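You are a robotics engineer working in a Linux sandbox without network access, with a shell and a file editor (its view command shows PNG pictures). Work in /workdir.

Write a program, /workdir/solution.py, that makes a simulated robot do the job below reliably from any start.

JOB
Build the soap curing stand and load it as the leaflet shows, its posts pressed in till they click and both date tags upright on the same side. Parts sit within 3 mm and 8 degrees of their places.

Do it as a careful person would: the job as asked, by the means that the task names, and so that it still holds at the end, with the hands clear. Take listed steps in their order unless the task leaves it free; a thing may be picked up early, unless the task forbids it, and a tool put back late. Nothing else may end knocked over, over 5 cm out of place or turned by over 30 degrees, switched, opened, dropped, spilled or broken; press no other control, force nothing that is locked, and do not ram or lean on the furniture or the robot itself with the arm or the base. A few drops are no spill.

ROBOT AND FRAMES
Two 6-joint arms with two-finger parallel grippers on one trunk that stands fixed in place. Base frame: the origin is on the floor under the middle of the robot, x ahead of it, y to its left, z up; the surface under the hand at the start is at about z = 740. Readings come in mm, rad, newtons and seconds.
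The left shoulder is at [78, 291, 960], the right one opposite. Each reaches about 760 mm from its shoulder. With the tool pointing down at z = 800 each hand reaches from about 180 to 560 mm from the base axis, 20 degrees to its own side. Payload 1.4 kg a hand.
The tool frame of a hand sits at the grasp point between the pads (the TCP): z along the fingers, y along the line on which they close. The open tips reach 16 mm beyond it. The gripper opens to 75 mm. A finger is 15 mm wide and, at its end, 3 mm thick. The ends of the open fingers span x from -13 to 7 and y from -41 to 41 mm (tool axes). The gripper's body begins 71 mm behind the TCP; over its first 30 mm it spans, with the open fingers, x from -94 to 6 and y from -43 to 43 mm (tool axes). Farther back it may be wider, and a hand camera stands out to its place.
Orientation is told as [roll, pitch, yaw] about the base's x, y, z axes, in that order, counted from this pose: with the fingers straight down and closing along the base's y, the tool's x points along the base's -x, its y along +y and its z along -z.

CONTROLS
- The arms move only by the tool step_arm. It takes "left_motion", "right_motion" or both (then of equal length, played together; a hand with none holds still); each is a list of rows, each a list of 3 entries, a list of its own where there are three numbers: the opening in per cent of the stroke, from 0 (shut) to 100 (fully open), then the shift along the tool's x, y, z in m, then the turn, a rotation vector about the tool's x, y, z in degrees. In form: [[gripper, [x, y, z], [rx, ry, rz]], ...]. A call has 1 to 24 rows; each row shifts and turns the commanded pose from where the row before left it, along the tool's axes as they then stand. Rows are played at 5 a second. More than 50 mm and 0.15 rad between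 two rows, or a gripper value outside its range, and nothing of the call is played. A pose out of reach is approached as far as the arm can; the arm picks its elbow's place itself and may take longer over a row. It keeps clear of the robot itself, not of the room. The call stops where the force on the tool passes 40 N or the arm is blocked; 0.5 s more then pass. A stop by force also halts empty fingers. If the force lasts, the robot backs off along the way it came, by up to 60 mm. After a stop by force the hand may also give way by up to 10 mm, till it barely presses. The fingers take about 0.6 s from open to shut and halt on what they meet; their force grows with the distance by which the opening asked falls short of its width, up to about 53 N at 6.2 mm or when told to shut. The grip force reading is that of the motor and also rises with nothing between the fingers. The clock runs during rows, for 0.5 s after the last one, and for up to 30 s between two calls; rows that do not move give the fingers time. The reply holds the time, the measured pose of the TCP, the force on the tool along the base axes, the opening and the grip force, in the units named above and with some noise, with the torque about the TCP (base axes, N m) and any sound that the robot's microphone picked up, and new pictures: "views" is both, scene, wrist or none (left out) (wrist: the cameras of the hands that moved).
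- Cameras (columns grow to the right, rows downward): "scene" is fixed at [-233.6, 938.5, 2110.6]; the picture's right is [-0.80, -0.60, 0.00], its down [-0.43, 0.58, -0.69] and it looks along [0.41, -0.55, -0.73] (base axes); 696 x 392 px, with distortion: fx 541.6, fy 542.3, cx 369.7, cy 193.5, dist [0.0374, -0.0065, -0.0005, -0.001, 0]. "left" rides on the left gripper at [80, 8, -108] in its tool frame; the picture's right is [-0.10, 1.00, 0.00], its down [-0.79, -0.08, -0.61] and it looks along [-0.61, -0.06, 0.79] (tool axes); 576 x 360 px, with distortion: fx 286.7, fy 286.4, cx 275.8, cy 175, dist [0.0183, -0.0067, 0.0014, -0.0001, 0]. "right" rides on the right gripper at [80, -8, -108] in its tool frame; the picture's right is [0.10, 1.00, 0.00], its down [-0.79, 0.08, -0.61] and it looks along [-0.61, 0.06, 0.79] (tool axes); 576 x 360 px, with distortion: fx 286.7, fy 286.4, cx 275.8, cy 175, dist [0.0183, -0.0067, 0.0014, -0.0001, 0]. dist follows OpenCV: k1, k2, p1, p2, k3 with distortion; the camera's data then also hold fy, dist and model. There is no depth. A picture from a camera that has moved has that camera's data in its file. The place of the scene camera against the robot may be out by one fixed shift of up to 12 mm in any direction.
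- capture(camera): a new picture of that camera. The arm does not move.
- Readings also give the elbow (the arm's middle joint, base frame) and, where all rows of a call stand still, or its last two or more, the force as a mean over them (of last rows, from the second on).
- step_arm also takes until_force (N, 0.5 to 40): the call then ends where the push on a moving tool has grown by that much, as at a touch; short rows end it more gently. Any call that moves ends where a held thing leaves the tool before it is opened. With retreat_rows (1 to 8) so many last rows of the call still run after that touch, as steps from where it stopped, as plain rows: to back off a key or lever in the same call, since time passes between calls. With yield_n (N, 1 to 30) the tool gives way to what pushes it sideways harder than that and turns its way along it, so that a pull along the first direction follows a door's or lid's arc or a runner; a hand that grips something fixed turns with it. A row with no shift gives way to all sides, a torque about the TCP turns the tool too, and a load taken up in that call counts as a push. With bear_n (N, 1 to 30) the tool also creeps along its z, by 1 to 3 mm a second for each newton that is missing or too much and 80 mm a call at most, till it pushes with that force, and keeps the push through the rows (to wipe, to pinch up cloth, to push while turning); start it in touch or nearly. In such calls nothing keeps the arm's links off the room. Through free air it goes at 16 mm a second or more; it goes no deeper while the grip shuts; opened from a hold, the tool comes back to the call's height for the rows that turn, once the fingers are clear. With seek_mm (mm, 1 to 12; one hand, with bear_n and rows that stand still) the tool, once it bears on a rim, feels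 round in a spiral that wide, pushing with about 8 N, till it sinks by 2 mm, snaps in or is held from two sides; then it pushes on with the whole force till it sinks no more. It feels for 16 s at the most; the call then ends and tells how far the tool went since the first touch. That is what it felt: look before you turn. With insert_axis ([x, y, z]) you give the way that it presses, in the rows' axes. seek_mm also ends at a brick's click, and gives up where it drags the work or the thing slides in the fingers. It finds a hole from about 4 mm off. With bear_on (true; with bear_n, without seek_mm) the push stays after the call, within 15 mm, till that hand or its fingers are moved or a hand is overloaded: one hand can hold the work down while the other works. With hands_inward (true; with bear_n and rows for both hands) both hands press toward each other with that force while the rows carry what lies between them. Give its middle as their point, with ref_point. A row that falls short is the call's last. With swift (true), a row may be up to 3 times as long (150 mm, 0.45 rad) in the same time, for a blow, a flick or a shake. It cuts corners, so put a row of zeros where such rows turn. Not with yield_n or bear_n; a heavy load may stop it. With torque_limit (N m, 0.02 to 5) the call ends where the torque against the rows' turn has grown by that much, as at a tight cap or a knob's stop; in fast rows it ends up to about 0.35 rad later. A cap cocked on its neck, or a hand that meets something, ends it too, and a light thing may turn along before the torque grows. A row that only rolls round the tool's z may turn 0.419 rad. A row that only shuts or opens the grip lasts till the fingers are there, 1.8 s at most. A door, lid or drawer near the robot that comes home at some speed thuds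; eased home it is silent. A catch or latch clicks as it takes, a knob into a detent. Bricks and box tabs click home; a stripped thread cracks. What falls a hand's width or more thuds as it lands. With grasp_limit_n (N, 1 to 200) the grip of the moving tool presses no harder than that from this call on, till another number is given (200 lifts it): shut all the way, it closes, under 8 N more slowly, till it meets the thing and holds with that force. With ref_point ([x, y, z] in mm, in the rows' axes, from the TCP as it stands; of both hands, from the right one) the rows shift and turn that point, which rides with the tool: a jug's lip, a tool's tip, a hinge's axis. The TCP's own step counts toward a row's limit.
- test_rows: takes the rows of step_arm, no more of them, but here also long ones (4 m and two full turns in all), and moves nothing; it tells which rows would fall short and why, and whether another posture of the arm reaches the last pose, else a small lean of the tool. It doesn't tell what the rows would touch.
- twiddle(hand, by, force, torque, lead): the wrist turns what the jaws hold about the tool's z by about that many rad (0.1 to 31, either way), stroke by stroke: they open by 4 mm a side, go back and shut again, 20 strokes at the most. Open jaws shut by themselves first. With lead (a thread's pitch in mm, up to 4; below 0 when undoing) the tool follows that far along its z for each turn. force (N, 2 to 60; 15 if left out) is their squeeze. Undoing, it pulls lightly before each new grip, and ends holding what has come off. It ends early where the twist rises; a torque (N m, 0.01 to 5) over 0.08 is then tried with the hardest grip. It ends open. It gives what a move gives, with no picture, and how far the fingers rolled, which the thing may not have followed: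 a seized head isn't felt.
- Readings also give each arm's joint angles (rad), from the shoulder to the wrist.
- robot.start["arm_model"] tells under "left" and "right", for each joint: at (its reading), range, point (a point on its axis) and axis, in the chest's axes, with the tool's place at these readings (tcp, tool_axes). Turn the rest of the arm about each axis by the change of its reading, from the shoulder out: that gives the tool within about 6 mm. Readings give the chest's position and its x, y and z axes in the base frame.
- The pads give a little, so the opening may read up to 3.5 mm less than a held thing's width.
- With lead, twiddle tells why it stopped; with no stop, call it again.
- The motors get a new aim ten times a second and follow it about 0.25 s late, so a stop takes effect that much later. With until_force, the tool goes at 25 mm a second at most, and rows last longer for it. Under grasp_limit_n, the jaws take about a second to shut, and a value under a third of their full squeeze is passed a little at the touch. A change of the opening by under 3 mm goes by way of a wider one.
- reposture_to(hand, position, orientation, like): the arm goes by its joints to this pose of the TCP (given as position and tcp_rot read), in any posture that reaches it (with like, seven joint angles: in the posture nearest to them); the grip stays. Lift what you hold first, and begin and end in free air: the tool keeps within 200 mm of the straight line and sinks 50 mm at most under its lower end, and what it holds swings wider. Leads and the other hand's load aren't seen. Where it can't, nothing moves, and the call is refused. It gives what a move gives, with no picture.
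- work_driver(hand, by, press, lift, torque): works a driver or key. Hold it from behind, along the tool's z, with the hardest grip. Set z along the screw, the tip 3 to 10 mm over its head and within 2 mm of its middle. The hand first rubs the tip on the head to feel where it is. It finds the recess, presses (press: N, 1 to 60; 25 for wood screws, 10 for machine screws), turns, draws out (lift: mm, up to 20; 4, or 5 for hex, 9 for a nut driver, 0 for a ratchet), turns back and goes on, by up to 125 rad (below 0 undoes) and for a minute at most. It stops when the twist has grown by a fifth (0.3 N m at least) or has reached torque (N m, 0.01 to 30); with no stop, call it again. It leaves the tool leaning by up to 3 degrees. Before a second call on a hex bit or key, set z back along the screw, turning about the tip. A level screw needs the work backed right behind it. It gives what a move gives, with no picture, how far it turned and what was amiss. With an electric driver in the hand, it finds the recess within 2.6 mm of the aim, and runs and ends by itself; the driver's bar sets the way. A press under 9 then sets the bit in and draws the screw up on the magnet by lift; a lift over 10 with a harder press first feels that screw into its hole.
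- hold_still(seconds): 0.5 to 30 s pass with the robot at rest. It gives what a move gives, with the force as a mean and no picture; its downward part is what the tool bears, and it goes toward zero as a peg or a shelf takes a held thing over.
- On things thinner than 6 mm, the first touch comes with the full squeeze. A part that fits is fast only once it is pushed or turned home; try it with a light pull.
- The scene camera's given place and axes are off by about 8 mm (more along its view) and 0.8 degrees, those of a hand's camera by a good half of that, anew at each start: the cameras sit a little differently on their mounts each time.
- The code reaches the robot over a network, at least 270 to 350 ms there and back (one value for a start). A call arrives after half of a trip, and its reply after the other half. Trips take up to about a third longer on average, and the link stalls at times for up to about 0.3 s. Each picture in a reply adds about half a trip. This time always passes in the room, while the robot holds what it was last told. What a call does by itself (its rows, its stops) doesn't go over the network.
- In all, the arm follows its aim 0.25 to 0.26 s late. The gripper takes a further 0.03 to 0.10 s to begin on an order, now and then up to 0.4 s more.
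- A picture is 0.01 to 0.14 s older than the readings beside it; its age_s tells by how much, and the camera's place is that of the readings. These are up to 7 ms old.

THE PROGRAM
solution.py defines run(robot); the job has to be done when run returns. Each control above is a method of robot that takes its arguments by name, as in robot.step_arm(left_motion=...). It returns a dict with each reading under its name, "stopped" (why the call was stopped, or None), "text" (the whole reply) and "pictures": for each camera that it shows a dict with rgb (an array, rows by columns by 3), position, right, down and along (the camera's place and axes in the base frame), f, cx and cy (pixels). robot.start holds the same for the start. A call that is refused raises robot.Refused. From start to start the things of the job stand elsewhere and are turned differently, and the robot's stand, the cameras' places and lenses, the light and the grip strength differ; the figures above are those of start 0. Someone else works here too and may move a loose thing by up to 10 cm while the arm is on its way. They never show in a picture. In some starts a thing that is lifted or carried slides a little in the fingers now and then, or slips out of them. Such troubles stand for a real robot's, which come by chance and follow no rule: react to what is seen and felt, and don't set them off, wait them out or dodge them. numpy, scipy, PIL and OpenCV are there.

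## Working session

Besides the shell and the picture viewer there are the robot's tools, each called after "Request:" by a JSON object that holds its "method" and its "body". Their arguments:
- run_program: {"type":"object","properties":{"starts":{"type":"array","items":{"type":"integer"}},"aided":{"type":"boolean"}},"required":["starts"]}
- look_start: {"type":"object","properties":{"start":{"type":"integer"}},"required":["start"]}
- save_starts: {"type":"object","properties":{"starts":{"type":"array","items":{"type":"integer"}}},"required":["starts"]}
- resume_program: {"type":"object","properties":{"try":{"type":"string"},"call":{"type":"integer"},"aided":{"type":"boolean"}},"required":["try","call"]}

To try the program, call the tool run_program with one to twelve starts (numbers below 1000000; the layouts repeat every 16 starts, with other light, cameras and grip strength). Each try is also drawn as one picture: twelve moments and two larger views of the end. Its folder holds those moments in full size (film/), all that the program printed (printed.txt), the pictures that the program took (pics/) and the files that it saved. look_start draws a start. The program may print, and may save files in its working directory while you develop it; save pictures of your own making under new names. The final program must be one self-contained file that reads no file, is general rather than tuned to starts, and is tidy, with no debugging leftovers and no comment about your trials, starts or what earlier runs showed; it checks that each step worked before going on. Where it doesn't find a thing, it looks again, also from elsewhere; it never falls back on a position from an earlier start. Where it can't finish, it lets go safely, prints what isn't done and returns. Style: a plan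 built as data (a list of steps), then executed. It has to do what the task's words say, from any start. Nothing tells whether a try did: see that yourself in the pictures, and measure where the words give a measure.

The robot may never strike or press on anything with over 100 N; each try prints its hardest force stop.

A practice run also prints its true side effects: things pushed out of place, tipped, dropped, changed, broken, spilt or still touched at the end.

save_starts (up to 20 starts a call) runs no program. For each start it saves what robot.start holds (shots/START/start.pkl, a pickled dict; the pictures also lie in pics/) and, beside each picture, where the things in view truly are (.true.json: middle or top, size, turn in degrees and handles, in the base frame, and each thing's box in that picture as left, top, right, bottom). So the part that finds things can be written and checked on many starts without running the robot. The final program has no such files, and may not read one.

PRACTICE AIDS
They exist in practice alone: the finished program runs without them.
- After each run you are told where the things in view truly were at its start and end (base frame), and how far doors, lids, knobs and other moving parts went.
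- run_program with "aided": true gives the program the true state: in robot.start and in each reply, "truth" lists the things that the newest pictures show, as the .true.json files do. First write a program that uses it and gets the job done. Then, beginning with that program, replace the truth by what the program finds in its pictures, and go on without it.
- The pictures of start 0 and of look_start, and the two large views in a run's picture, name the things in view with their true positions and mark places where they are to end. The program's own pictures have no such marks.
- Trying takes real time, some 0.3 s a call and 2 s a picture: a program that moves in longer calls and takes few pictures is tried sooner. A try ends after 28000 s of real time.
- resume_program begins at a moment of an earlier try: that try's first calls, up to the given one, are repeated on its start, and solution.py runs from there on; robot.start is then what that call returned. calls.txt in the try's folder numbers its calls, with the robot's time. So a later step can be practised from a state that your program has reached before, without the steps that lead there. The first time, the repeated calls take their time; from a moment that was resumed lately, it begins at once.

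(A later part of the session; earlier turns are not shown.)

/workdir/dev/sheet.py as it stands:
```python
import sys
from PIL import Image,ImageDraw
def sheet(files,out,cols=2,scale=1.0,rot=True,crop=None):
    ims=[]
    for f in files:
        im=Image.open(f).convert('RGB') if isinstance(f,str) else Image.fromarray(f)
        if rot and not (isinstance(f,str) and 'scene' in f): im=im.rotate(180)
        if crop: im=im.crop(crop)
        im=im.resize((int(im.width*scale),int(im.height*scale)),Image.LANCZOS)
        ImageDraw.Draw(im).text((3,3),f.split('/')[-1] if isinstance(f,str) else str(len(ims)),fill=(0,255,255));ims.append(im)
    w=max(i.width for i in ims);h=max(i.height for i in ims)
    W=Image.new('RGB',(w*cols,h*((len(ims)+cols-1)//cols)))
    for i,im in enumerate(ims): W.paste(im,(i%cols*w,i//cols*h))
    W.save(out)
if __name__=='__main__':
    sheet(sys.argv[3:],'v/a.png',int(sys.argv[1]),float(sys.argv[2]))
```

```bash
cd /workdir && cat src/80_job.py
```

```text
# ------------------------------------------------------------------------- moving things

SQUEEZE = {"soap": 40, "tag": 40, "post": 50, "deck": 50}
# How exactly a thing has to meet its seat, along its x and y axes, and how deep the seats are.
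PLAY = {"soap": (0.8, 0.8), "tag": (0.5, 1.6), "post": (0.6, 0.6), "deck": (1.2, 1.2)}
SEAT_DEPTH, ABOVE_SOAPS = 12.0, 58.0
# Slips in the fingers to look for while less than a share of the edges agrees: down, ahead and round.
SLIPS = ((0.8, range(-10, 26, 5), range(-12, 25, 6), (0,)),
         (0.6, (-10, 0, 10, 20), (-24, -12, 0, 12, 24), range(-48, 49, 12)))
# Upright forces in N that are more than the joints' friction.
TOUCH_FORCE, JAM_FORCE, DRAG_FORCE = 4.5, 11.0, 16.0
# So many moves may be made without a further part coming into its place.
PATIENCE = 14


class Handling:
    """One move: takes a thing and leaves it in its seat, or on the table."""

    def __init__(self, scene, move):
        self.scene, self.move, self.arm, self.thing = scene, move, move.arm, move.thing
        self.target, self.anchor, self.depth = move.target, move.arm.hold, SEAT_DEPTH
        self.between_soaps = bool(move.seat) and move.thing.kind == "tag"
        if move.seat:
            self.tray = scene.trays[move.seat.tray]
            self.in_tray = inverse(self.tray.pose) @ move.target
            self.depth -= self.in_tray[2, 3] - move.seat.offset[2]

    def carry_out(self):
        """The deck hides the base once it is held, so the base is sighted before."""
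        if self.move.grasp.width == 0:
            self.drag()
            return
        if self.thing.kind == "deck" and self.move.seat and not self.arm.load:
            self.scene.go(self.arm, shift(LIFT * Z) @ self.target @ self.move.grasp.pose)
            self.aim(self.arm.look())
        if self.arm.load or self.take():
            self.scene.go(self.arm, self.lookout())
            if self.move.seat:
                self.insert()
            else:
                self.lower()
            self.leave()

    def grasp_pose(self):
        return swung(self.thing.pose, self.move.askew) @ self.move.grasp.pose

    def widest_opening(self):
        """The fingers open wider than they must where there is room."""
        least, obstacles = opening_for(self.move.grasp.width, self.move.askew), self.scene.obstacles(self.thing)
        joints = self.arm.solve(approach_poses(self.grasp_pose())[:3])[0]
        gaps = [obstacles.clearance(self.arm, joints, hand_balls(min(STROKE, least + more))).min() for more in (0, 6, 12)]
        return min(STROKE, least + 6 * sum(gap > min(7, gaps[0] - 0.1) for gap in gaps[1:]))

    def approach(self, pose):
        """Moves gently to a pose. The joints' friction may stop the move, but not twice at one spot."""
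        arm = self.arm
        for part in (1, 1, 0.7, 0.7, 0.7):
            before = arm.pose
            stopped = arm.slide(before @ twist(part * difference(before, pose)), pace=5, until_force=18)
            if apart(arm.pose, pose)[0] < 4:
                return
            if arm.force[2] > TOUCH_FORCE or stopped and apart(before, arm.pose)[0] < 3:
                break
        arm.slide(backed(arm.pose, RETREAT), pace=8)
        raise Trouble(f"the fingers met something at the {self.thing.name}")

    def bear_down(self, depths, force):
        """Aims the fingers deeper and deeper below the grasp, till they are borne with a force."""
        for depth in depths:
            if self.arm.slide(shift(-depth * Z) @ self.grasp_pose(), pace=3, onward=True) or self.arm.force[2] > force:
                break

    def take(self):
        """Grips the thing and lifts it. Returns False if it stands otherwise than the move was planned for."""
        arm, thing, grasp, planned = self.arm, self.thing, self.move.grasp, self.thing.pose
        arm.opening = self.widest_opening()
        self.scene.go(arm, backed(self.grasp_pose(), BACK_OFF))
        self.scene.confirm(arm.look(), thing)
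        distance, angle = apart(planned, thing.pose)
        if distance > 9 or angle > 8:
            return False
        if arm.opening - grasp.width < 9:
            self.approach(backed(self.grasp_pose(), 34))
            self.scene.confirm(arm.look(), thing)
            arm.settle(backed(self.grasp_pose(), 30), 16 * Z, 0.7)
        if thing.kind == "tag" and grasp.width > 6:
            self.approach(shift(6 * Z) @ self.grasp_pose())
            arm.slide(shift(3 * Z) @ self.grasp_pose())
            self.bear_down((0, 3, 6, 9), TOUCH_FORCE + 2)
            astray = np.zeros(6)
        else:
            self.approach(self.grasp_pose())
            astray = difference(self.grasp_pose(), arm.pose) * (1, 0, 1, 0, 1, 0)
        arm.grip(0, SQUEEZE[thing.kind])
        if not max(0.8, grasp.width - 4.5) < arm.width < grasp.width + 3:
            self.give_up_grip("was not gripped well")
        self.anchor = inverse(grasp.pose @ twist(astray))
        arm.load, arm.hold, arm.span = thing, self.anchor, arm.width
        thing.seat, thing.vouched, thing.has_lain = None, False, thing.has_lain or thing.pose[2, 2] < 0.8
        self.lift()
        return True

    def lift(self):
        """Lifts the gripped thing. If it is jammed where it stands, it is let go for a new grip."""
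        arm, thing, rest = self.arm, self.thing, self.arm.pose
        arm.slide(shift(LIFT * Z) @ rest, pace=7)
        if arm.force[2] < -JAM_FORCE and (thing.kind == "tag" or thing.has_lain or not thing.failures):
            arm.load = None
            arm.slide(rest, pace=4, onward=True)
            self.give_up_grip("is jammed")

    def give_up_grip(self, reason):
        self.arm.grip(opening_for(self.move.grasp.width, self.move.askew))
        self.arm.slide(backed(self.arm.pose, BACK_OFF), pace=10)
        self.scene.mislay(self.thing)
        raise Trouble(f"the {self.thing.name} {reason}")

    def sight_load(self, picture):
        """Finds how the thing sits in the fingers, in which it may have slid or swung. A soap seldom swings."""
        arm, thing, tool = self.arm, self.thing, picture.tool
        model, held = Thing(thing.kind, thing.colour, None, gripped=True), tool @ self.anchor
        prior, reaches = spread((2, 0.5, 2), (1, 2, 1), tool[:3, :3]), (8, 6, 4, 3, 2, 2)
        near = [other for other in self.scene.others(thing) if other.kind in TRAY_TOP or other.seat]
        ahead = unit(np.cross(tool[:3, 1], Z))

        def worth(fit):
            model.pose, (distance, angle) = fit.pose, apart(held, fit.pose)
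            change = np.clip(2 * distance + angle - 4, 0, 10) + 0.4 * distance + 0.8 * angle
            change += 3 * np.clip(angle - 4, 0, 8) * (thing.kind == "soap")
            agreed = fit.support / (max(fit.samples, 0.6 * first.samples) + 10) * (fit.samples > 22)
            return 130 * agreed + 40 * filling([picture], model, near) - change

        fit = first = fit_edges([picture], model, held, prior, reaches, near)
        in_view = fit.samples > 22
        for enough, *slips in SLIPS:
            if in_view and share(fit) < enough - 0.2 * (thing.kind == "deck"):
                starts = [shift(side * ahead - drop * Z) @ tool @ turn(Y, swing) @ self.anchor
                          for drop, side, swing in itertools.product(*slips)]
                fit = max([fit] + [fit_edges([picture], model, start, prior, reaches, near) for start in starts], key=worth)
        if in_view and share(fit) > 0.36:
            if max(apart(held, fit.pose)) > 3:
                fit = fit_edges([picture], model, fit.pose, prior, reaches[2:], near)
                self.anchor = inverse(tool) @ fit.pose
            arm.hold = inverse(tool) @ fit.pose
        thing.pose = tool @ arm.hold
        return fit

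    def aim(self, picture):
        """Finds the seat as this picture has it, if it shows enough of the tray."""
        seen = self.scene.sight_tray(picture, self.tray, self.target @ inverse(self.in_tray))
        if seen is not None:
            lengthwise = self.scene.soaps_astray(picture, self.tray, seen) if self.between_soaps else 0
            self.target = seen @ shift(lengthwise * Y) @ self.in_tray
        return seen is not None

    def sight(self):
        """Looks at load and seat. A tag's corners only show from above the soaps."""
        picture = self.arm.look()
        self.thing.pose = picture.tool @ self.arm.hold
        if not self.between_soaps or self.height() > ABOVE_SOAPS - 14:
            self.sight_load(picture)
        if self.move.seat and self.thing.kind != "deck":
            self.aim(picture)

    def tool_at(self, height, offset=(0, 0)):
        """The tool's pose when the thing is so high above its target."""
        return shift(np.r_[offset, height]) @ self.target @ inverse(self.arm.hold)

    def height(self):
        return (self.arm.pose @ self.arm.hold)[2, 3] - self.target[2, 3]

    def aside(self):
        return norm((self.arm.pose @ self.arm.hold - self.target)[:2, 3])

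    def sink(self, height):
        """Moves straight down or up to a height. Returns how far the thing stays above it."""
        arm = self.arm
        aimed = (arm.aim @ arm.hold)[2, 3] - self.target[2, 3]
        arm.slide(shift((height - aimed) * Z) @ arm.aim, pace=3.5, onward=True)
        return self.height() - height

    def lookout(self):
        """The tool's pose for the first look. Above the soaps it is drawn in a little if the arm is at its limit."""
        if not self.between_soaps:
            return self.tool_at(LIFT)
        room = self.arm.solve(self.tool_at(ABOVE_SOAPS))[1]
        return self.tool_at(ABOVE_SOAPS, (np.clip(room - 14, -10, 0), 0))

    def check_room(self):
        """Makes sure that the hand can still bring the thing to its target, as it now holds it."""
        joints, room = self.arm.solve(np.array([self.tool_at(0), self.tool_at(LIFT)]))
        gap = self.scene.obstacles(self.thing).clearance(self.arm, joints, hand_balls(self.arm.width)).min()
        if room.min() < -6 or gap < -3:
            self.sink(max(LIFT, self.height()))
            raise Trouble(f"the {self.thing.name} has moved too far in the fingers")

    def line_up(self):
        """Brings the thing upright above its target, however it has come to sit in the fingers."""
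        if self.between_soaps:
            if self.height() < ABOVE_SOAPS - 14:
                self.arm.slide(self.lookout(), pace=6)
            self.sight()
            self.check_room()
            self.arm.settle(shift(-4 * Z) @ self.lookout(), self.foot(), 1.5)
            self.arm.slide(self.tool_at(LIFT), pace=5)
        for _ in range(3):
            self.sight()
            distance, angle = apart(self.tool_at(self.height()), self.arm.pose)
            if distance < 6 and angle < 4:
                return
            self.check_room()
            if self.height() < LIFT - 10:
                self.sink(LIFT)
            self.arm.slide(self.tool_at(LIFT - 4), pace=6)

    def foot(self):
        """The lowest point of the held thing, in the tool frame."""
        return carry(self.arm.hold, -FOOT[self.thing.kind] * self.target[2, :3])

    def insert(self):
        """Lowers the thing into its seat. Where it meets the rim, it looks again and tries beside."""
        arm, thing, play = self.arm, self.thing, PLAY[self.thing.kind]
        self.line_up()
        for attempt in range(11 if thing.kind == "soap" else 18):
            offset = self.target[:2, :2] @ (spokes(8)[attempt * 3 % 8, :2] * play) * max(0, attempt - 1) ** 0.5
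            arm.settle(self.tool_at(self.depth + 3.5, offset), self.foot(), np.mean(play))
            if self.push_home():
                self.check_click()
                return
            self.sink(self.depth + 4)
            if attempt % 4 == 3 or max(apart(self.tool_at(self.height(), offset), arm.pose)) > 6:
                self.sink(LIFT)
                self.line_up()
        self.sink(LIFT)
        raise Trouble(f"the {thing.name} does not go into its place")

    def push_home(self):
        """Lowers the thing by steps. Where it stays behind, a look tells the rim from the seat.

        A post has to click, or to stand the hardest push at its full depth.
        """
        arm, post = self.arm, self.thing.kind == "post"
        arm.heard, lag = "", 2.8 + max(0, 3 - arm.solve(arm.pose)[1] / 10)
        for height in self.depth - np.array((5, 10, 15, 21, 27) if post else (5, 10, 15, 19)):
            self.sink(height)
            if post and "snap" in arm.heard:
                return True
            borne = arm.force[2] > TOUCH_FORCE or height < self.depth - 5
            if borne and self.height() > max(height, 0) + lag:
                self.sight()
                if self.height() > (0.55 if self.between_soaps else 0.7) * self.depth or post and self.aside() > 5:
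                    return False
            if height < 0 and self.height() < 0.3 * self.depth and not post:
                break
        if not post:
            self.sight()
        elif self.aside() > 4 or arm.force[2] < TOUCH_FORCE:
            return False
        return self.height() < 1 + self.depth / 4 and apart(self.target, arm.pose @ arm.hold)[1] < 6

    def check_click(self):
        """A post that has lain and goes in without a click is the wrong way up. It is drawn out again."""
        arm, thing = self.arm, self.thing
        if thing.kind == "post" and thing.has_lain and "snap" not in arm.heard:
            self.sink(LIFT)
            arm.hold = arm.hold @ turn(X, 180)
            raise Trouble("the post gives no click")
        self.scene.pressed.add(self.move.seat)

    def lower(self):
        """Lowers the thing till the table bears it."""
        self.line_up()
        for height in (3, -3, -7, -11):
            if self.sink(height) > 2.5 and height < 0:
                break

    def leave(self):
        """Lets go, backs off and checks that the thing stands as it should."""
        arm, thing, seat = self.arm, self.thing, self.move.seat
        if (arm.pose - arm.aim)[2, 3] > 4.5:
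            self.sink(self.height() - 2)
        astray = (arm.pose @ arm.hold - self.target)[:3, 3] * (1, 1, 0)
        thing.pose, thing.seat, arm.load = shift(astray) @ self.target, seat, None
        if seat:
            self.scene.snap(thing, seat)
            self.target = self.target @ inverse(self.in_tray) @ inverse(self.tray.pose) @ thing.pose
            self.in_tray = inverse(self.tray.pose) @ thing.pose
        arm.grip(release_for(self.move.grasp.width))
        arm.slide(backed(arm.pose, RETREAT), pace=8)
        picture = arm.look()
        if not seat:
            self.scene.confirm(picture, thing)
            return
        if thing.kind != "deck":
            self.aim(picture)
        fit = fit_edges([picture], thing, self.target, spread(2, 2), (6, 4, 3, 2, 2), self.scene.others(thing))
        if share(fit) < 0.45 or not self.scene.sits(Thing(thing.kind, thing.colour, fit.pose), seat, self.target):
            self.scene.inspect([thing])
        self.tray.vouched = False
        if not thing.seat:
            raise Trouble(f"the {thing.name} does not sit in its place")

    def drag(self):
        """Presses the fingertips on the thing and draws it along. What stands or leans falls over by that."""
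        arm, thing = self.arm, self.thing
        way = shift(self.target[:3, 3] - thing.position)
        arm.opening = 0
        self.scene.go(arm, backed(self.grasp_pose(), BACK_OFF))
        self.scene.confirm(arm.look(), thing)
        self.approach(shift(8 * Z) @ self.grasp_pose())
        self.bear_down((4, 8, 12, 17, 23), DRAG_FORCE)
        arm.slide(way @ arm.aim, pace=4, onward=True)
        arm.slide(shift(LIFT * Z) @ arm.pose, pace=8)
        thing.pose, thing.failures, thing.vouched, thing.drags = way @ thing.pose, [], False, thing.drags + 1
        self.scene.mislay(thing)


class Job:
    """Works through the steps of a plan."""

    def __init__(self, robot, plan):
        self.scene = Scene(robot, [seat for step in plan for seat in step.seats])
        self.troubles = (Trouble, robot.Refused)

    def open_seats(self, *steps):
        """The empty seats of the first of these steps that has any."""
        for step in steps:
            seats = [seat for seat in step.seats if all(thing.seat != seat for thing in self.scene.things)]
            if seats:
                return seats
        return []

    def planner(self, thing, without=(), grazing=False):
        others = [other for other in self.scene.others(thing) if other not in without]
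        return Planner(self.scene.arms, self.scene.table, thing, others, grazing)

    def next_move(self, seats):
        """Shares the loose things out among the seats and chooses the move to make first."""
        scene, pairs, direct = self.scene, [], {}
        for arm in scene.arms:
            if arm.load:
                return self.onward_move(arm, seats)
        for kind, colour in sorted({seat[:2] for seat in seats}):
            own = [seat for seat in seats if seat[:2] == (kind, colour)]
            loose = [thing for thing in scene.things if (thing.kind, thing.colour, thing.seat) == (kind, colour, None)]
            for thing in loose:
                planner = self.planner(thing)
                for seat in own:
                    move = planner.move_to(seat, scene.seat_pose(seat), scene.active, True)
                    far = 8 + norm(thing.position - scene.seat_pose(seat)[:3, 3]) / 300
                    direct[thing, seat] = (move.cost if move else far), move
            pairs += min((list(zip(things, own)) for things in itertools.permutations(loose, len(own))),
                         key=lambda share_out: sum(direct[pair][0] for pair in share_out))
        # Far posts go in first, since near ones would be in the way.
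        pairs.sort(key=lambda pair: direct[pair][0] - (pair[1].kind == "post") * scene.seat_pose(pair[1])[0, 3] / 25)
        for thing, seat in pairs:
            cost, move = direct[thing, seat]
            if cost > REGRASP_COST:
                move = self.planner(thing).move_to(seat, scene.seat_pose(seat), scene.active, False)
            if len(thing.failures) > 3:
                move = self.planner(thing).drag_nearer() or move
            if move:
                return move
        for thing, seat in pairs:
            move = self.clearing_move(thing, seat) or self.planner(thing).drag_nearer()
            if move is None or move.thing.drags > 1:
                move = self.planner(thing, grazing=True).move_to(seat, scene.seat_pose(seat), scene.active, False) or move
            if move:
                return move
        scene.inspect([pairs[0][0]])
        raise Trouble(f"the {pairs[0][0].name} can't be taken")

    def onward_move(self, arm, seats):
        """A move for a thing that is still held: to a seat, or else to the table for a new grip."""
        scene, thing = self.scene, arm.load
        thing.pose = arm.pose @ arm.hold
        planner = self.planner(thing)
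        move = cheapest(planner.move_to(seat, scene.seat_pose(seat), arm, True)
                        for seat in seats if seat[:2] == (thing.kind, thing.colour))
        if move is None or thing.kind == "soap" or thing.kind == "deck" and len(thing.failures) % 2 == 0:
            move = planner.move_aside() or move or planner.move_aside(anyhow=True)
        if move is None:
            raise Trouble(f"there is no place for the {thing.name}")
        return move

    def clearing_move(self, thing, seat):
        """A move that takes away a loose soap which leaves the thing or the hand no room."""
        scene = self.scene
        loose = [other for other in scene.others(thing) if other.kind == "soap" and not other.seat]
        move = self.planner(thing, loose).move_to(seat, scene.seat_pose(seat), scene.active, False)
        if move:
            tools = approach_poses(np.array([swung(thing.pose, move.askew), move.target]) @ move.grasp.pose)
            joints = move.arm.solve(tools.reshape(-1, 4, 4))[0]
            balls = hand_balls(opening_for(move.grasp.width, move.askew))
            places = [thing.position, move.target[:3, 3]]
            for other in loose:
                gap = min(Obstacles([other]).clearance(move.arm, joints, balls).min(),
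                          Obstacles([other]).gaps(carry(move.target, surface_points(thing))).min())
                aside = self.planner(other).move_aside(places + [other.position]) if gap < 3 else None
                if aside:
                    return aside
        return None

    def make(self, move):
        """Makes a move, and notes how the hand stood if it fails."""
        try:
            Handling(self.scene, move).carry_out()
        except Dropped:
            raise
        except self.troubles:
            move.thing.failures.append((move.arm, move.arm.pose))
            raise

    def attempt(self, action, *arguments):
        """The result of an action, or False if something went wrong in it."""
        try:
            return action(*arguments)
        except self.troubles as trouble:
            print(f"Trying again: {trouble}")
            if isinstance(trouble, Dropped):
                self.scene.mislay(trouble.thing)
            return False

    def survey(self):
        self.scene.survey()
        return True

    def insist(self, action):
        """Tries an action a few times. Returns whether it has worked."""
        return any(self.attempt(action) for _ in range(4))

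    def advance(self, steps):
        """Makes the next move for these steps. With none left, returns whether all is seen to be well."""
        scene = self.scene
        scene.find_lost()
        if self.open_seats(*steps):
            self.make(self.next_move(self.open_seats(*steps)))
            return False
        scene.inspect([thing for thing in scene.things if thing.seat in steps[-1].seats])
        return not self.open_seats(*steps)

    def work_off(self, steps):
        """Fills the seats of the last step, and any of the steps before that have come empty."""
        most, tries = 0, 0
        while not self.attempt(self.advance, steps):
            seated = sum(bool(thing.seat) for thing in self.scene.things)
            most, tries = max(most, seated), 0 if seated > most else tries + 1
            if tries > PATIENCE:
                raise Hopeless("too many tries have failed")

    def withdraw(self):
        """Sets down what a hand may still hold, and takes the hands out of the way."""
        for arm in self.scene.arms:
            if arm.load:
                self.make(self.onward_move(arm, []))
        self.scene.park(self.scene.active)
        return True
```

```bash
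cd /workdir/dev && cat lib.py ld.py | head -120; ls ../runs/032_start115/pics | tail -12
```

```text
import sys,pickle,glob,time,os;sys.path.insert(0,'/workdir/dev')
exec(compile(''.join(open(f).read() for f in sorted(glob.glob('/workdir/src/*.py'))),'/workdir/v/built.py','exec'))
open('/workdir/v/built.py','w').write(''.join(open(f).read() for f in sorted(glob.glob('/workdir/src/*.py'))))
np.set_printoptions(precision=2,suppress=True,linewidth=190)
from sheet import sheet
def arms_of(st):
    class R: start=st
    return {h:Arm(R,h,k) for h,k in (('left',1),('right',-1))}
def overlay(p,things,k=2,im=None,others=()):
    if im is None: im=cv2.resize(p.rgb,None,fx=k,fy=k,interpolation=cv2.INTER_CUBIC)
    for t in things:
        pts=visible_edges(p,t,t.pose,others)[0]
        for u in p.project(pts): cv2.circle(im,tuple(int(v) for v in np.round((u+.5)*k-.5)),1 if k>2 else 0,(0,255,255),-1)
    return im
def handline(p,im,k=2):
    m=cv2.resize(p.hand,None,fx=k,fy=k);cs,_=cv2.findContours(m,cv2.RETR_LIST,cv2.CHAIN_APPROX_NONE);cv2.drawContours(im,cs,-1,(255,0,255),1);return im
def unpack(r):
    r['pictures']={h:{**p,'rgb':cv2.imdecode(p['rgb'],1)} for h,p in r['pictures'].items()};return r
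def readlog(d):
    f=open(d+'/log.pkl','rb');st=unpack(pickle.load(f));L=[]
    while True:
        try: n,k,r=pickle.load(f)
        except Exception: return st,L
        L.append((n,k,unpack(r)))
def survey_of(s):
    d='/workdir/runs/007_start%d'%s;st,L=readlog(d);A=arms_of(st);E,T=pickle.load(open(d+'/cal.pkl','rb'))
    A['right'].error,A['left'].error=E;P=[]
    for n,k,r in L:
        if n=='capture': P.append(Picture(r['pictures'][k['camera']],A[k['camera']]))
        else:
            for a in A.values(): a.note(r)
    return A,P,[Thing('base','brown',T[0]),Thing('deck','wood',T[1])],st
sys.path.insert(0,'/workdir')
def truth_things(s):
    from tr import things
    os.chdir('/workdir');out=[]
    for t in things(s%16):
        n=t['name'].split()
        if n[-1]=='soap':
            M=level(t['centre'],t['yaw']-90)
            if t['tilt']==90: M=M@turn(X,90)
            x=Thing('soap',n[1],M);x.tilt=t['tilt'];out.append(x)
        if n[-1]=='tag': x=Thing('tag',n[0],level(t['centre'],0));x.tilt=0;out.append(x)
    b=[x for x in out if x.colour=='orange'][0].position+(188,260,0)
    for y in (229,281,333,385): x=Thing('post','wood',level((b[0]-188,b[1]+y,802),0));x.tilt=0;out.append(x)
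    return out,b
def detail(p,t,pose=None,others=(),k=5,size=300):
    pose=t.pose if pose is None else pose
    pts,nr,kd=visible_edges(p,t,pose,others);c=p.project(pose[:3,3]);o=c-size/2/k
    im=cv2.warpAffine(p.rgb,np.array([[k,0,-o[0]*k],[0,k,-o[1]*k]],float),(size,size),flags=cv2.INTER_CUBIC)
    if len(pts):
        ac=unit((nr@p.pose[:3,:3])[:,:2]);px=p.project(pts);off,cl=match_edges(p,t,px,ac,kd,2)
        for u,a,f,w in zip(px,ac,off,cl):
            g=w*np.exp(-.5*(f/.6)**2);cv2.circle(im,tuple(np.round((u-o)*k).astype(int).tolist()),1,(0,255,255) if g>.5 else (255,0,0) if w<.5 else (255,255,0),-1)
    return im
class Run:
    def __init__(s,d):
        s.d=d='/workdir/runs/'+d;f=open(d+'/log.pkl','rb');s.st=unpack(pickle.load(f));s.L=[None];s.S=[]
        while True:
            try: s.L.append(pickle.load(f))
            except Exception: break
        f=open(d+'/state.pkl','rb')
        while True:
            try: s.S.append(pickle.load(f))
            except Exception: break
        s.A=arms_of(s.st);s.A['right'].error,s.A['left'].error=s.S[-1][2]
        if not os.environ.get('NOWB'):
            x=[y for y in s.S if y[1]=='survey'][0];tab=s.snap(x[0],'survey')[2];P=[s.pic(n) for n in range(1,x[0]+1) if s.L[n][0]=='capture']
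            for a in s.A.values(): a.white_balance=tab.white_balance([p for p in P if p.arm is a])
    def pic(s,n):
        k=s.L[n][1];a=s.A[k['camera']]
        for m in range(n-1,0,-1):
            if s.L[m][0]=='step_arm': a.note(s.L[m][2]);break
        p=s.L[n][2]['pictures'][k['camera']];return Picture({**p,'rgb':cv2.imdecode(p['rgb'],1)},a)
    def snap(s,n,tag=''):
        c=[x for x in s.S if x[0]<=n and x[1].startswith(tag)];x=[y for y in c if y[0]==c[-1][0]][0]
        T=[]
        for k,c,M,seat in x[3]: T.append(Thing(k,c,M));T[-1].seat=seat and Seat(*seat)
        tab=Table.__new__(Table);tab.__dict__.update(x[5] or {});return T,dict(x[4]),tab
    def truth(s,n): return s.L[n][2].get('truth')
def grid(ims,cols,name='v/a.png'):
    h=max(i.shape[0] for i in ims);w=max(i.shape[1] for i in ims);ims=[np.pad(i,((0,h-i.shape[0]),(0,w-i.shape[1]),(0,0))) for i in ims]
    ims+=[ims[0]*0]*(-len(ims)%cols);cv2.imwrite('/workdir/'+name,np.vstack([np.hstack(ims[k:k+cols]) for k in range(0,len(ims),cols)])[...,::-1])
def label(im,t): cv2.putText(im,str(t),(4,16),0,.55,(255,255,0),2);return im
from lib import *
def loadstate(R,n):
    """picture, things, held thing with the pose after the fit"""
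    p=R.pic(n);c=[x for x in R.S if x[0]==n and x[1] in('tray','load')] or [x for x in R.S if x[0]>=n][:1]
    x=c[-1];T=[]
    for k,col,M,seat in x[3]: T.append(Thing(k,col,M));T[-1].seat=seat and Seat(*seat)
    hold=dict(x[4]).get(p.arm.name);t=None
    if hold is not None:
        M=p.tool@hold;mv=[y for y in R.S if y[0]<=n and y[1]=='load'][-1]
        t=min(T,key=lambda t:norm(t.position-M[:3,3])) if x[1]=='tray' else None
        if t: t.pose=M
    return p,T,t
def crop(p,things,T,centre,k=3,w=500,h=420):
    c=p.project(centre);o=c-np.array([w,h])/2/k
    im=cv2.warpAffine(p.rgb,np.array([[k,0,-o[0]*k],[0,k,-o[1]*k]],float),(w,h),flags=cv2.INTER_CUBIC)
    im=(255*(im/255.)**float(os.environ.get('G',0.7))).astype(np.uint8)
    for t in things:
        pts,nr,kd=visible_edges(p,t,t.pose,[u for u in T if u is not t])
        if len(pts):
            ac=unit((nr@p.pose[:3,:3])[:,:2]);px=p.project(pts);off,cl=match_edges(p,t,px,ac,kd,2)
            for u,f,wt in zip(px,off,cl):
                g=wt*np.exp(-.5*(f/.6)**2);cv2.circle(im,tuple(np.round((u-o)*k).astype(int).tolist()),1,(0,255,255) if g>.5 else (255,0,0) if wt<.5 else (255,255,0),-1)
    return im
if __name__=='__main__':
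    R=Run(sys.argv[1]);ims=[]
    for n in map(int,sys.argv[2:]):
        p,T,t=loadstate(R,n);c=t.position if t else carry(p.tool,20*Z)
        ims.append(label(crop(p,([t] if t else [])+[u for u in T if u.kind in TRAY_TOP and os.environ.get('T')],T,c,float(os.environ.get('K',2.5))),n))
        if t:
            u=min([u for u in R.truth(n) if t.kind in u['name']],key=lambda u:norm(np.array(u['centre'])-t.position),default=None)
            b=[v for v in R.truth(n) if 'base' in v['name']]
            print(n,t.position,'tilt %.0f'%np.degrees(np.arccos(abs(t.pose[2,2]))),'true',u and (u['centre'],u['tilt'],u['yaw']),'base',b and (b[0]['centre'],b[0]['yaw']))
    grid(ims,int(os.environ.get('C',3)))
514_right.json
514_right.png
519_right.json
519_right.png
525_right.json
525_right.png
529_right.json
529_right.png
533_right.json
533_right.png
536_right.json
536_right.png
```

```bash
cd /workdir && cat src/25_shapes.py src/70_scene.py
```

```text
# -------------------------------------------------------------------------------- shapes
# An edge sample is a row of a point, the normals of its two faces and a kind.

OUTLINE, RIM, CREASE = 0, 1, 2
Shape = namedtuple("Shape", "edges boxes rounding")
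TABLE_Z, MAT_Z = 740.0, 746.0
POCKETS_Y = (121.1, 78.6, 36.05, -36.05, -78.6, -121.1)
HOLES = {"back left": (34, 162.1), "back right": (34, -162.1),
         "front left": (-34, 162.1), "front right": (-34, -162.1)}
SLOT_X, POCKET_DEPTH, SLOT_DEPTH = -36.1, 12.0, 12.0
TRAY_TOP = {"base": 30.0, "deck": 20.0}
PLATE_TOP = {"base": 18.0, "deck": 8.0}
SOAP_HALF, TAG_HALF = np.array([35.0, 11.0, 25.0]), np.array([1.5, 20.0, 20.0])
POST_BODY, POST_PEG = 82.0, 12.0
HANDLE, HANDLE_HALF = np.array([4.0, 0.0, 39.0]), np.array([24.0, 5.0, 19.0])
CORNERS = np.array(list(itertools.product((-1, 1), repeat=3)))


def edge(start, end, face, other, kind, spacing, least=1):
    start, end = np.array(start, float), np.array(end, float)
    length = norm(end - start)
    count = max(least, int(length / spacing))
    margin = min(1.0 / length, 0.5)
    along = margin + (np.arange(count) + 0.5) / count * (1 - 2 * margin)
    return np.c_[start + (end - start) * along[:, None], np.tile(np.r_[face, other, kind], (count, 1))]


def box_edges(centre, half, spacing):
    found = []
    for k, a, b in itertools.product(range(3), (-1, 1), (-1, 1)):
        along, face, other = np.eye(3)[k], a * np.eye(3)[k - 1], b * np.eye(3)[k - 2]
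        middle = centre + (face + other) * half
        found.append(edge(middle - along * half, middle + along * half, face, other, OUTLINE, spacing,
                          least=12 if along @ half > 9 else 3))
    return np.vstack(found)


def recess_edges(centre, half, spacing):
    return np.vstack([edge(centre + (out - along) * half, centre + (out + along) * half, Z, -out, RIM, spacing)
                      for out, along in ((X, Y), (-X, Y), (Y, X), (-Y, X))])


def spokes(count):
    angle = np.arange(count) * 2 * np.pi / count
    return np.c_[np.cos(angle), np.sin(angle), np.zeros(count)]


def tray_shape(name):
    plate, top = PLATE_TOP[name], TRAY_TOP[name]
    boxes = [(plate / 2 * Z, np.array([50, 178, plate / 2])), (top / 2 * Z, np.array([46, 141, top / 2]))]
    edges = [box_edges(centre, half, 8) for centre, half in boxes]
    edges += [recess_edges(np.array([0, y, top]), np.array([36.3, 12.3, 0]), 5.5) for y in POCKETS_Y]
    edges.append(recess_edges(np.array([SLOT_X, 0, top]), np.array([2.1, 21, 0]), 4))
    for x, y in HOLES.values():
        out = spokes(20)
        edges.append(np.c_[[x, y, plate] + out * (6.0 if name == "deck" else 5.4),
                           np.tile(Z, (20, 1)), -out, np.full(20, RIM)])
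    if name == "deck":
        boxes.append((HANDLE, HANDLE_HALF))
    return Shape(np.vstack(edges), boxes, 0.0)


def block_shape(half, rounding, spacing):
    return Shape(box_edges(np.zeros(3), half - rounding, spacing), [(np.zeros(3), half)], rounding)


def post_shape():
    """A post about its middle: chamfered peg below, pointed peg above."""
    end = POST_BODY / 2
    parts = [[(0, -end - POST_PEG), (3.6, -end - POST_PEG), (5, -end - POST_PEG + 2), (5, -end)],
             [(0, -end), (9, -end), (9, end), (0, end)],
             [(5, end), (5, end + 7), (2.8, end + POST_PEG), (0, end + POST_PEG)]]
    edges = []
    for part, out in itertools.product(parts, spokes(16)):
        sides = [carry(turn(Z, half), out) for half in (-11.25, 11.25)]
        before = None
        for (r0, z0), (r1, z1) in zip(part, part[1:]):
            face, *facets = (unit(radial * (z1 - z0) - Z * (r1 - r0)) for radial in [out] + sides)
            if z1 > z0:
                edges.append(edge(out * r0 + Z * z0, out * r1 + Z * z1, *facets, OUTLINE, 4 if r0 > 8 else 1.6))
            if before is not None:
                edges.append(np.r_[out * r0 + Z * z0, before, face, OUTLINE][None])
            before = face
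    boxes = [(np.zeros(3), np.array([7.0, 8.5, end])), (np.zeros(3), np.array([2.0, 2.5, end + POST_PEG]))]
    return Shape(np.vstack(edges), boxes, 0.0)


SHAPES = {"base": tray_shape("base"), "deck": tray_shape("deck"), "post": post_shape(),
          "soap": block_shape(SOAP_HALF, 1.2, 4.5), "tag": block_shape(TAG_HALF, 0.3, 2.5)}


def finger_points(opening):
    """Points on the outlines of both fingers, in the tool frame."""
    points = []
    for z, thickness in ((16, 2.5), (6, 3.5), (-4, 5), (-15, 6.7), (-27, 12), (-40, 18), (-53, 24), (-71, 24)):
        far = -7 - (16 - z)
        for x in np.linspace(7.5, far, 2 + int((16 - z) / 17)):
            points += [(x, side * (opening / 2 + out), z) for side in (-1, 1) for out in (0, thickness)]
    return np.array(points)


class Thing:
    """A part of the job: its kind (a key of SHAPES), colour and last known pose.

    vouched tells that it was doubted, but several pictures have just shown it in its place.
    """

    def __init__(self, kind, colour, pose, gripped=False):
        self.kind, self.colour, self.pose, self.gripped = kind, colour, pose, gripped
        self.shape = SHAPES[kind]
        self.seat, self.failures, self.drags, self.vouched, self.has_lain = None, [], 0, False, False

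    @property
    def position(self):
        return self.pose[:3, 3]

    @property
    def name(self):
        return f"{self.colour} {self.kind}" if self.kind in ("soap", "tag") else self.kind

    def covers(self, points, margin):
        """Which points lie above or below the thing, or within a margin of it."""
        corners = np.vstack([centre + half * CORNERS for centre, half in self.shape.boxes])
        middle, size, yaw = cv2.minAreaRect(carry(self.pose, corners)[:, :2].astype(np.float32))
        local = (points[..., :2] - middle) @ turn(Z, yaw)[:2, :2]
        return np.all(abs(local) < np.array(size) / 2 + margin, -1)




# ----------------------------------------------------------------- knowing where things are

Seat = namedtuple("Seat", "kind colour tray offset")
STOCK = {("soap", "honey"): 3, ("soap", "rose"): 3, ("soap", "clay"): 3, ("soap", "charcoal"): 3,
         ("tag", "blue"): 1, ("tag", "orange"): 1, ("post", "wood"): 4}
# Hand poses for the survey: x and y from the base (y to the arm's own side), z, yaw, lean and roll.
SURVEY = ((-200, 120, 990, -10, 0, 0), (-120, 230, 930, -75, 10, 0), (-190, 40, 920, -15, 35, 10),
          (-110, -60, 950, 65, 0, 0), (-150, 150, 925, -20, -15, -12), (-230, 100, 940, -40, 25, -15),
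          (-200, 400, 1000, 0, 0, 0), (-60, 250, 1000, 45, 0, 0), (-60, 430, 980, -45, 5, 0),
          (-170, 200, 1000, 70, 0, 0))
PARKED = {"left": hand_pose((170, 510, 1020), 55, 12), "right": hand_pose((250, -440, 1020), -25, 12)}
IN_VIEW = np.array([-23.0, 0.0, 174.0])


def best_fit(pictures, thing, starts, prior, reaches, others):
    """The best of the fits from several starting poses; the first one wins a near tie."""
    fits = [fit_edges(pictures, thing, start, prior, reaches, others) for start in starts]
    return max(fits, key=lambda fit: merit(fit) * (1.15 if fit is fits[0] else 1))


def has_shifted(known, seen):
    """Whether a tray is seen farther from its known pose than the cameras can be off."""
    return norm((seen - known)[:2, 3]) > 4 or abs(heading(inverse(known)[:3, :3] @ seen[:3, 0])) > 1.2


def tipped(pose):
    """Poses of a thing that has stayed as it was, or has tipped to one side."""
    return [pose] + [shift(way * sideways) @ moved(pose, np.r_[0, 0, 0, np.cross(Z, way) * np.radians(tilt)])
                     for way in spokes(4) @ pose[:3, :3].T for tilt, sideways in ((25, 7), (48, 10), (70, 10))]


class Scene:
    """Both arms and all that is known about the table."""

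    def __init__(self, robot, seats):
        self.arms = [Arm(robot, "right", -1), Arm(robot, "left", 1)]
        self.seats, self.active = seats, self.arms[1]
        self.table, self.trays, self.things, self.lost = None, {}, [], []
        self.pressed, self.margin = set(), 22

    def others(self, thing):
        return [other for other in self.things if other is not thing]

    def holder(self, thing):
        return next((arm for arm in self.arms if arm.load is thing), None)

    def obstacles(self, but=None):
        if self.table is None:
            return Obstacles([], [(shift((500, 0, TABLE_Z)), (800, 1200, 6)), PLATFORM])
        return Obstacles(self.others(but), self.table.fixtures + self.table.holders)

    def seat_pose(self, seat):
        return self.trays[seat.tray].pose @ shift(seat.offset)

    def travel(self, arm, joints):
        """Takes a hand to joint readings over a free way, once the other hand is parked."""
        if arm is not self.active:
            self.park(self.active)
            self.active = arm
        way = np.vstack([arm.joints, route(arm, joints, self.obstacles(arm.load), self.margin)])
        if arm.play(way[1:]):
            self.margin += 12
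            reached = norm(way - arm.joints).argmin()
            arm.play(way[max(0, reached - 3):reached + 1][::-1])
            raise Trouble("the arm was stopped on its way")
        if abs(arm.asked - arm.opening) > 0.5:
            arm.grip(arm.opening)

    def go(self, arm, pose):
        joints, room = arm.solve(pose)
        if room < -9:
            raise Trouble("a place is out of reach")
        self.travel(arm, joints)

    def park(self, arm):
        self.travel(arm, arm.chain.solve(PARKED[arm.name])[0])

    def first_sight(self):
        """Looks from above till base and deck are seen."""
        for side, x, y in ((0, 300, -150), (0, 260, -50), (0, 350, -240), (1, 300, 0), (0, 380, -120), (1, 260, 80)):
            arm = self.arms[side]
            arm.opening = 0
            self.go(arm, hand_pose((x, y, 1010)))
            picture = arm.look()
            trays = spot_trays(picture)
            if trays:
                return picture, trays
        raise Trouble("base and deck were not found")

    def survey(self):
        """Looks over the table with both hands, calibrates the arms and finds all parts."""
        self.active.opening = 0
        picture, trays = self.first_sight()
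        pictures = [picture]
        sightings = [sighting(picture, tray, fit) for tray, fit in zip(trays, sight_trays(picture, trays))]
        calibrate(self.arms, trays, sightings)
        for arm in self.arms:
            for x, y, z, yaw, lean, roll in SURVEY:
                wish, home = np.r_[trays[0].position[:2] + (x, arm.side * y), z], (330, arm.side * 200, 940)
                poses = [hand_pose(at, arm.side * yaw, lean, arm.side * roll) for at in np.linspace(wish, home, 11)]
                for pose in [pose for pose in poses if arm.solve(pose)[1] > 3][:1]:
                    self.go(arm, pose)
                    pictures.append(arm.look())
                    sightings += [sighting(pictures[-1], tray, fit)
                                  for tray, fit in zip(trays, sight_trays(pictures[-1], trays))
                                  if share(fit) > 0.6 and fit.support > 90]
                    calibrate(self.arms, trays, sightings)
            arm.fingertip = find_fingertip([picture for picture in pictures if picture.arm is arm])
            calibrate(self.arms, trays, sightings)
        for picture in pictures:
            picture.update()
        for tray in trays:
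            face_slot(tray, pictures)
        self.table, self.things = Table(pictures, trays[0]), list(trays)
        self.trays = {tray.kind: tray for tray in trays}
        for arm in self.arms:
            arm.white_balance = self.table.white_balance([picture for picture in pictures if picture.arm is arm])
        for picture in pictures:
            picture.update()
        search = Search(pictures, self.table, self.table.origin, 700)
        posts, bar = search.find_posts(self.things)
        self.things += posts
        self.table.holders += [bar] if posts else []
        self.lost = [Thing(kind, colour, shift(self.table.origin)) for (kind, colour), count in STOCK.items()
                     for _ in range(count - len(posts) * (kind == "post"))]
        self.pick_out(search, fallen=False)
        for thing in self.things[2:]:
            thing.pose = refit(pictures, thing, spread((5, 5, 3), (5, 5, 8)), (4, 3, 2, 2), self.things).pose
            if thing.kind == "tag":
                stand = level(np.r_[thing.position[:2], MAT_Z + 8], heading(thing.pose[:3, 0]))
                self.table.holders.append((stand, np.array([13.0, 19.0, 8.0])))

    def pick_out(self, search, fallen=True):
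        """Takes those of the lost things into stock that a search shows."""
        for tray in [thing for thing in self.lost if thing.kind in TRAY_TOP]:
            others = [thing for thing in self.things if not thing.seat]
            for found in search.find(tray.kind, tray.colour, 1, others, fallen):
                turns = [found.pose @ turn(Z, yaw) for yaw in (0, 180)]
                self.restore(tray, min(turns, key=lambda pose: apart(pose, tray.pose)[1]))
        for kind, colour in STOCK:
            wanted = [thing for thing in self.lost if (thing.kind, thing.colour) == (kind, colour)]
            if wanted:
                hints = [tipped(thing.pose) for thing in wanted if fallen]
                for found, thing in zip(search.find(kind, colour, len(wanted), self.things, fallen, hints), wanted):
                    self.restore(thing, found.pose)

    def restore(self, thing, pose, vouched=False):
        """Notes where a lost thing has been found."""
        self.lost.remove(thing)
        self.things.append(thing)
        self.note_pose(thing, pose)
        thing.vouched = vouched or bool(thing.seat)

    def note_pose(self, thing, pose):
        """Notes where a resting thing is, and whether that is in one of its seats."""
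        if thing.kind == "base":
            pose = level(np.r_[pose[:2, 3], MAT_Z], heading(pose[:3, 0]))
        self.carry_along(thing, pose @ inverse(thing.pose))
        thing.seat = next((seat for seat in self.seats if self.sits(thing, seat)), None)
        if thing.seat:
            self.snap(thing, thing.seat)

    def snap(self, thing, seat):
        """Notes that a thing which is about in a seat has just the seat's pose."""
        goals = [self.seat_pose(seat) @ turned for turned in SYMMETRIES[thing.kind]]
        self.carry_along(thing, min(goals, key=lambda goal: apart(goal, thing.pose)[1]) @ inverse(thing.pose))

    def carry_along(self, thing, step):
        """Notes that a thing has moved, with all that sits in it."""
        thing.pose = step @ thing.pose
        for other in self.things:
            if other.seat and other.seat.tray == thing.kind:
                self.carry_along(other, step)

    def sits(self, thing, seat, goal=None):
        """Whether a thing sits in a seat. A post only counts once it has been pressed in."""
        if seat[:2] != (thing.kind, thing.colour) or thing.kind == "post" and seat not in self.pressed:
            return False
        goal = self.seat_pose(seat) if goal is None else goal
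        angle = min(apart(goal @ turned, thing.pose)[1] for turned in SYMMETRIES[thing.kind])
        return norm(thing.position - goal[:3, 3]) < 5.5 and angle < {"deck": 1.7, "soap": 6}.get(thing.kind, 9)

    def mislay(self, thing):
        """Notes that a thing isn't where it was thought to be."""
        thing.seat = None
        self.things.remove(thing)
        self.lost.append(thing)

    def look_at(self, place, count, rise=0):
        """Pictures of a place, from viewpoints as far apart as can be reached."""
        pictures, obstacles, balls, views = [], self.obstacles(), hand_balls(STROKE), []
        for arm in self.arms:
            facing = heading(place - arm.chain.shoulder)
            tools = np.array([hand_pose(place, facing + yaw, lean) @ shift(-IN_VIEW * stretch - rise * Z)
                              for yaw in range(-90, 91, 15) for lean in (-10, 5, 20, 35) for stretch in (1, 1.4)])
            joints, room = arm.solve(tools)
            good = (room > 8) & (tools[:, 2, 3] > 885) & (obstacles.clearance(arm, joints, balls, 30.0) > 25)
            views += [(arm, tool, unit((tool @ arm.eye)[:3, 3] - place)) for tool in tools[good]]

        def worth(view):
            arm, tool, direction = view
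            novelty = min([norm(direction - unit(picture.pose[:3, 3] - place)) for picture in pictures] + [0.6])
            return novelty - 0.25 * (arm is not self.active) - norm(tool[:3, 3] - place) / 900 + 0.3 * direction[2]

        for _ in range(count if views else 0):
            arm, tool, _ = max(views, key=worth)
            arm.opening = 0
            self.go(arm, tool)
            pictures.append(arm.look())
        return pictures

    def take_stock(self, pictures):
        """Refits the things that the pictures show well and returns them. Notes those that have gone.

        What sits under the deck or in a lost tray is left as it is known.
        """
        seen, deck = [], self.trays["deck"]
        for thing in sorted(self.things + self.lost, key=lambda thing: thing.kind not in TRAY_TOP):
            tray = thing.seat and self.trays[thing.seat.tray]
            covered = tray and deck not in (thing, tray) and (deck.seat or deck in self.lost)
            if self.holder(thing) or tray in self.lost or covered:
                continue
            near = [picture for picture in pictures if norm(picture.pose[:3, 3] - thing.position) < 430]
            fit = self.refit_resting(near, thing)
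            if fit.samples < (200 if thing.kind == "base" else 50):
                continue
            if share(fit) < SURE[thing.kind] and not seen_twice(near, thing, self.others(thing)):
                continue
            seen.append(thing)
            if thing.kind in TRAY_TOP and share(fit) < SURE[thing.kind] and self.shows_load(thing, near):
                if thing in self.lost:
                    self.restore(thing, thing.pose, vouched=True)
            elif thing in self.lost:
                if share(fit) > SURE[thing.kind] + 0.04 * (thing.kind == "soap"):
                    self.restore(thing, fit.pose, vouched=True)
            elif self.has_gone(thing, fit, near):
                self.mislay(thing)
            elif share(fit) > SURE[thing.kind] and (thing.kind != "base" or has_shifted(thing.pose, fit.pose)):
                self.note_pose(thing, fit.pose)
        return seen

    def refit_resting(self, pictures, thing):
        """Refits a thing. A soap that fits its pocket badly may have stuck on the rim with one end."""
        def fit_from(pose):
            model = copy.copy(thing)
            model.pose = pose
            return refit(pictures, model, spread(3, 2), (5, 4, 3, 2), self.others(thing))

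        fit = fit_from(thing.pose)
        if thing.kind == "soap" and thing.seat and share(fit) < 0.65:
            stuck = max((fit_from(shift(0.6 * abs(tilt) * Z) @ thing.pose @ turn(Y, tilt)) for tilt in (-11, -6, 6, 11)),
                        key=merit)
            if share(stuck) > max(share(fit) + 0.18, SURE["soap"]):
                return stuck
        return fit

    def shows_load(self, tray, pictures):
        """Whether the pictures show soaps in their places on a tray. They hide many of its own edges."""
        fits = [refit(pictures, soap, spread(2, 2), (4, 3, 2), self.things) for soap in self.things
                if soap.kind == "soap" and soap.seat and tray.kind in ("base", soap.seat.tray)]
        return sum(fit.samples > 30 and share(fit) > SURE["soap"] for fit in fits) > 1

    def has_gone(self, thing, fit, pictures):
        """Whether a thing has left its place. One that sits in a seat keeps its colour there when it tips."""
        if thing.seat and thing.kind != "post":
            return share(fit) < (0.2 if thing.vouched else 0.35)
        pale = thing.kind != "base" and filling(pictures, thing, self.others(thing)) < 0.7
        return share(fit) < (0.35 if pale else 0.12 if thing.kind == "post" else 0.24)

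    def inspect(self, things):
        """Looks at things till each has been seen well."""
        for _ in range(3):
            if things:
                seen = self.take_stock(self.look_at(np.mean([thing.position for thing in things], 0), 2))
                things = [thing for thing in things if thing not in seen]

    def find_lost(self):
        """Looks for lost things, and once more from elsewhere if need be."""
        self.sweep((-130, 90), (-440, -220, 0, 220, 440), 0)
        self.sweep((-170, -10, 150), (-500, -330, -110, 110, 330, 500), 25)
        if self.lost:
            raise Hopeless("not found: " + ", ".join(thing.name for thing in self.lost))

    def sweep(self, xs, ys, rise):
        """Looks for lost things where they were last, then at places all over the table."""
        places, tried = [self.table.origin + (x, y, 20) for x in xs for y in ys], []
        while self.lost and places:
            fresh = [thing for thing in self.lost if thing not in tried]
            places.sort(key=lambda place: -norm(place - self.lost[0].position))
            place = np.r_[fresh[0].position[:2], self.floor_under(fresh[0]) + 20] if fresh else places.pop()
            tried += fresh[:1]
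            pictures = self.look_at(place, 3, rise + (20 if fresh else 40))
            self.take_stock(pictures)
            self.pick_out(Search(pictures, self.table, place, 200, self.trays["deck"].position[2] + 110))

    def floor_under(self, thing):
        """The height of what a thing would fall on."""
        deck = self.trays["deck"]
        return deck.position[2] if deck.covers(thing.position, 0) else MAT_Z

    def doubt(self, thing):
        """Has a thing looked for anew which one picture doesn't show, unless several have just shown it."""
        if not thing.vouched:
            self.mislay(thing)
            raise Trouble(f"the {thing.name} is not seen in its place")

    def confirm(self, picture, thing):
        """Finds a resting thing in a close picture. Raises Trouble if it isn't about where it was.

        A standing tag is seen on edge, and would fit as well farther along or turned.
        """
        steps, yaw = ((0,), 1.5) if thing.kind == "tag" and thing.pose[2, 2] > 0.9 else ((0, -12, 12), 6)
        starts = [shift((x, y, 0)) @ thing.pose for x in steps for y in steps]
        near = [other for other in self.others(thing) if norm(other.position - thing.position) < 260]
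        fit = best_fit([picture], thing, starts, spread((8, 8, 2), (1.5, 1.5, yaw)), (10, 7, 5, 3, 2, 2), near)
        if share(fit) > 0.36 and fit.support > 14:
            thing.pose = fit.pose
        else:
            self.doubt(thing)
        return fit

    def sight_tray(self, picture, tray, start):
        """The tray's pose as this picture has it, or None if it shows too little of it."""
        others, prior, reaches = self.others(tray), spread((3, 3, 2.5), 0.6), (8, 6, 4, 3, 2, 2)
        fit = fit_edges([picture], tray, start, prior, reaches, others)
        if share(fit) < 0.5 and fit.samples > 60:
            starts = [shift((x, y, 0)) @ start for x in (0, -10, 10) for y in (0, -10, 10)]
            wide = best_fit([picture], tray, starts, spread((6, 6, 2.5), (0.6, 0.6, 3)), (12, 10) + reaches, others)
            fit = wide if share(wide) > max(0.5, share(fit) + 0.12) else fit
            if share(wide) < 0.33:
                self.doubt(tray)
        return fit.pose if share(fit) > 0.4 and fit.samples > 14 else None

    def soaps_astray(self, picture, tray, seen):
        """How far along a tray its soaps are seen from their pockets. They hide the edges that would tell."""
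        astray, step = [], seen @ inverse(tray.pose)
        for soap in self.things:
            if soap.kind == "soap" and soap.seat and soap.seat.tray == tray.kind:
                fit = fit_edges([picture], soap, step @ soap.pose, spread((3, 3, 2), 1), (8, 6, 4, 3, 2), self.others(soap))
                if share(fit) > 0.5 and fit.samples > 20:
                    astray.append(carry(inverse(seen), fit.pose[:3, 3])[1] - soap.seat.offset[1])
        return np.median(astray) if len(astray) > 1 else 0.0
```

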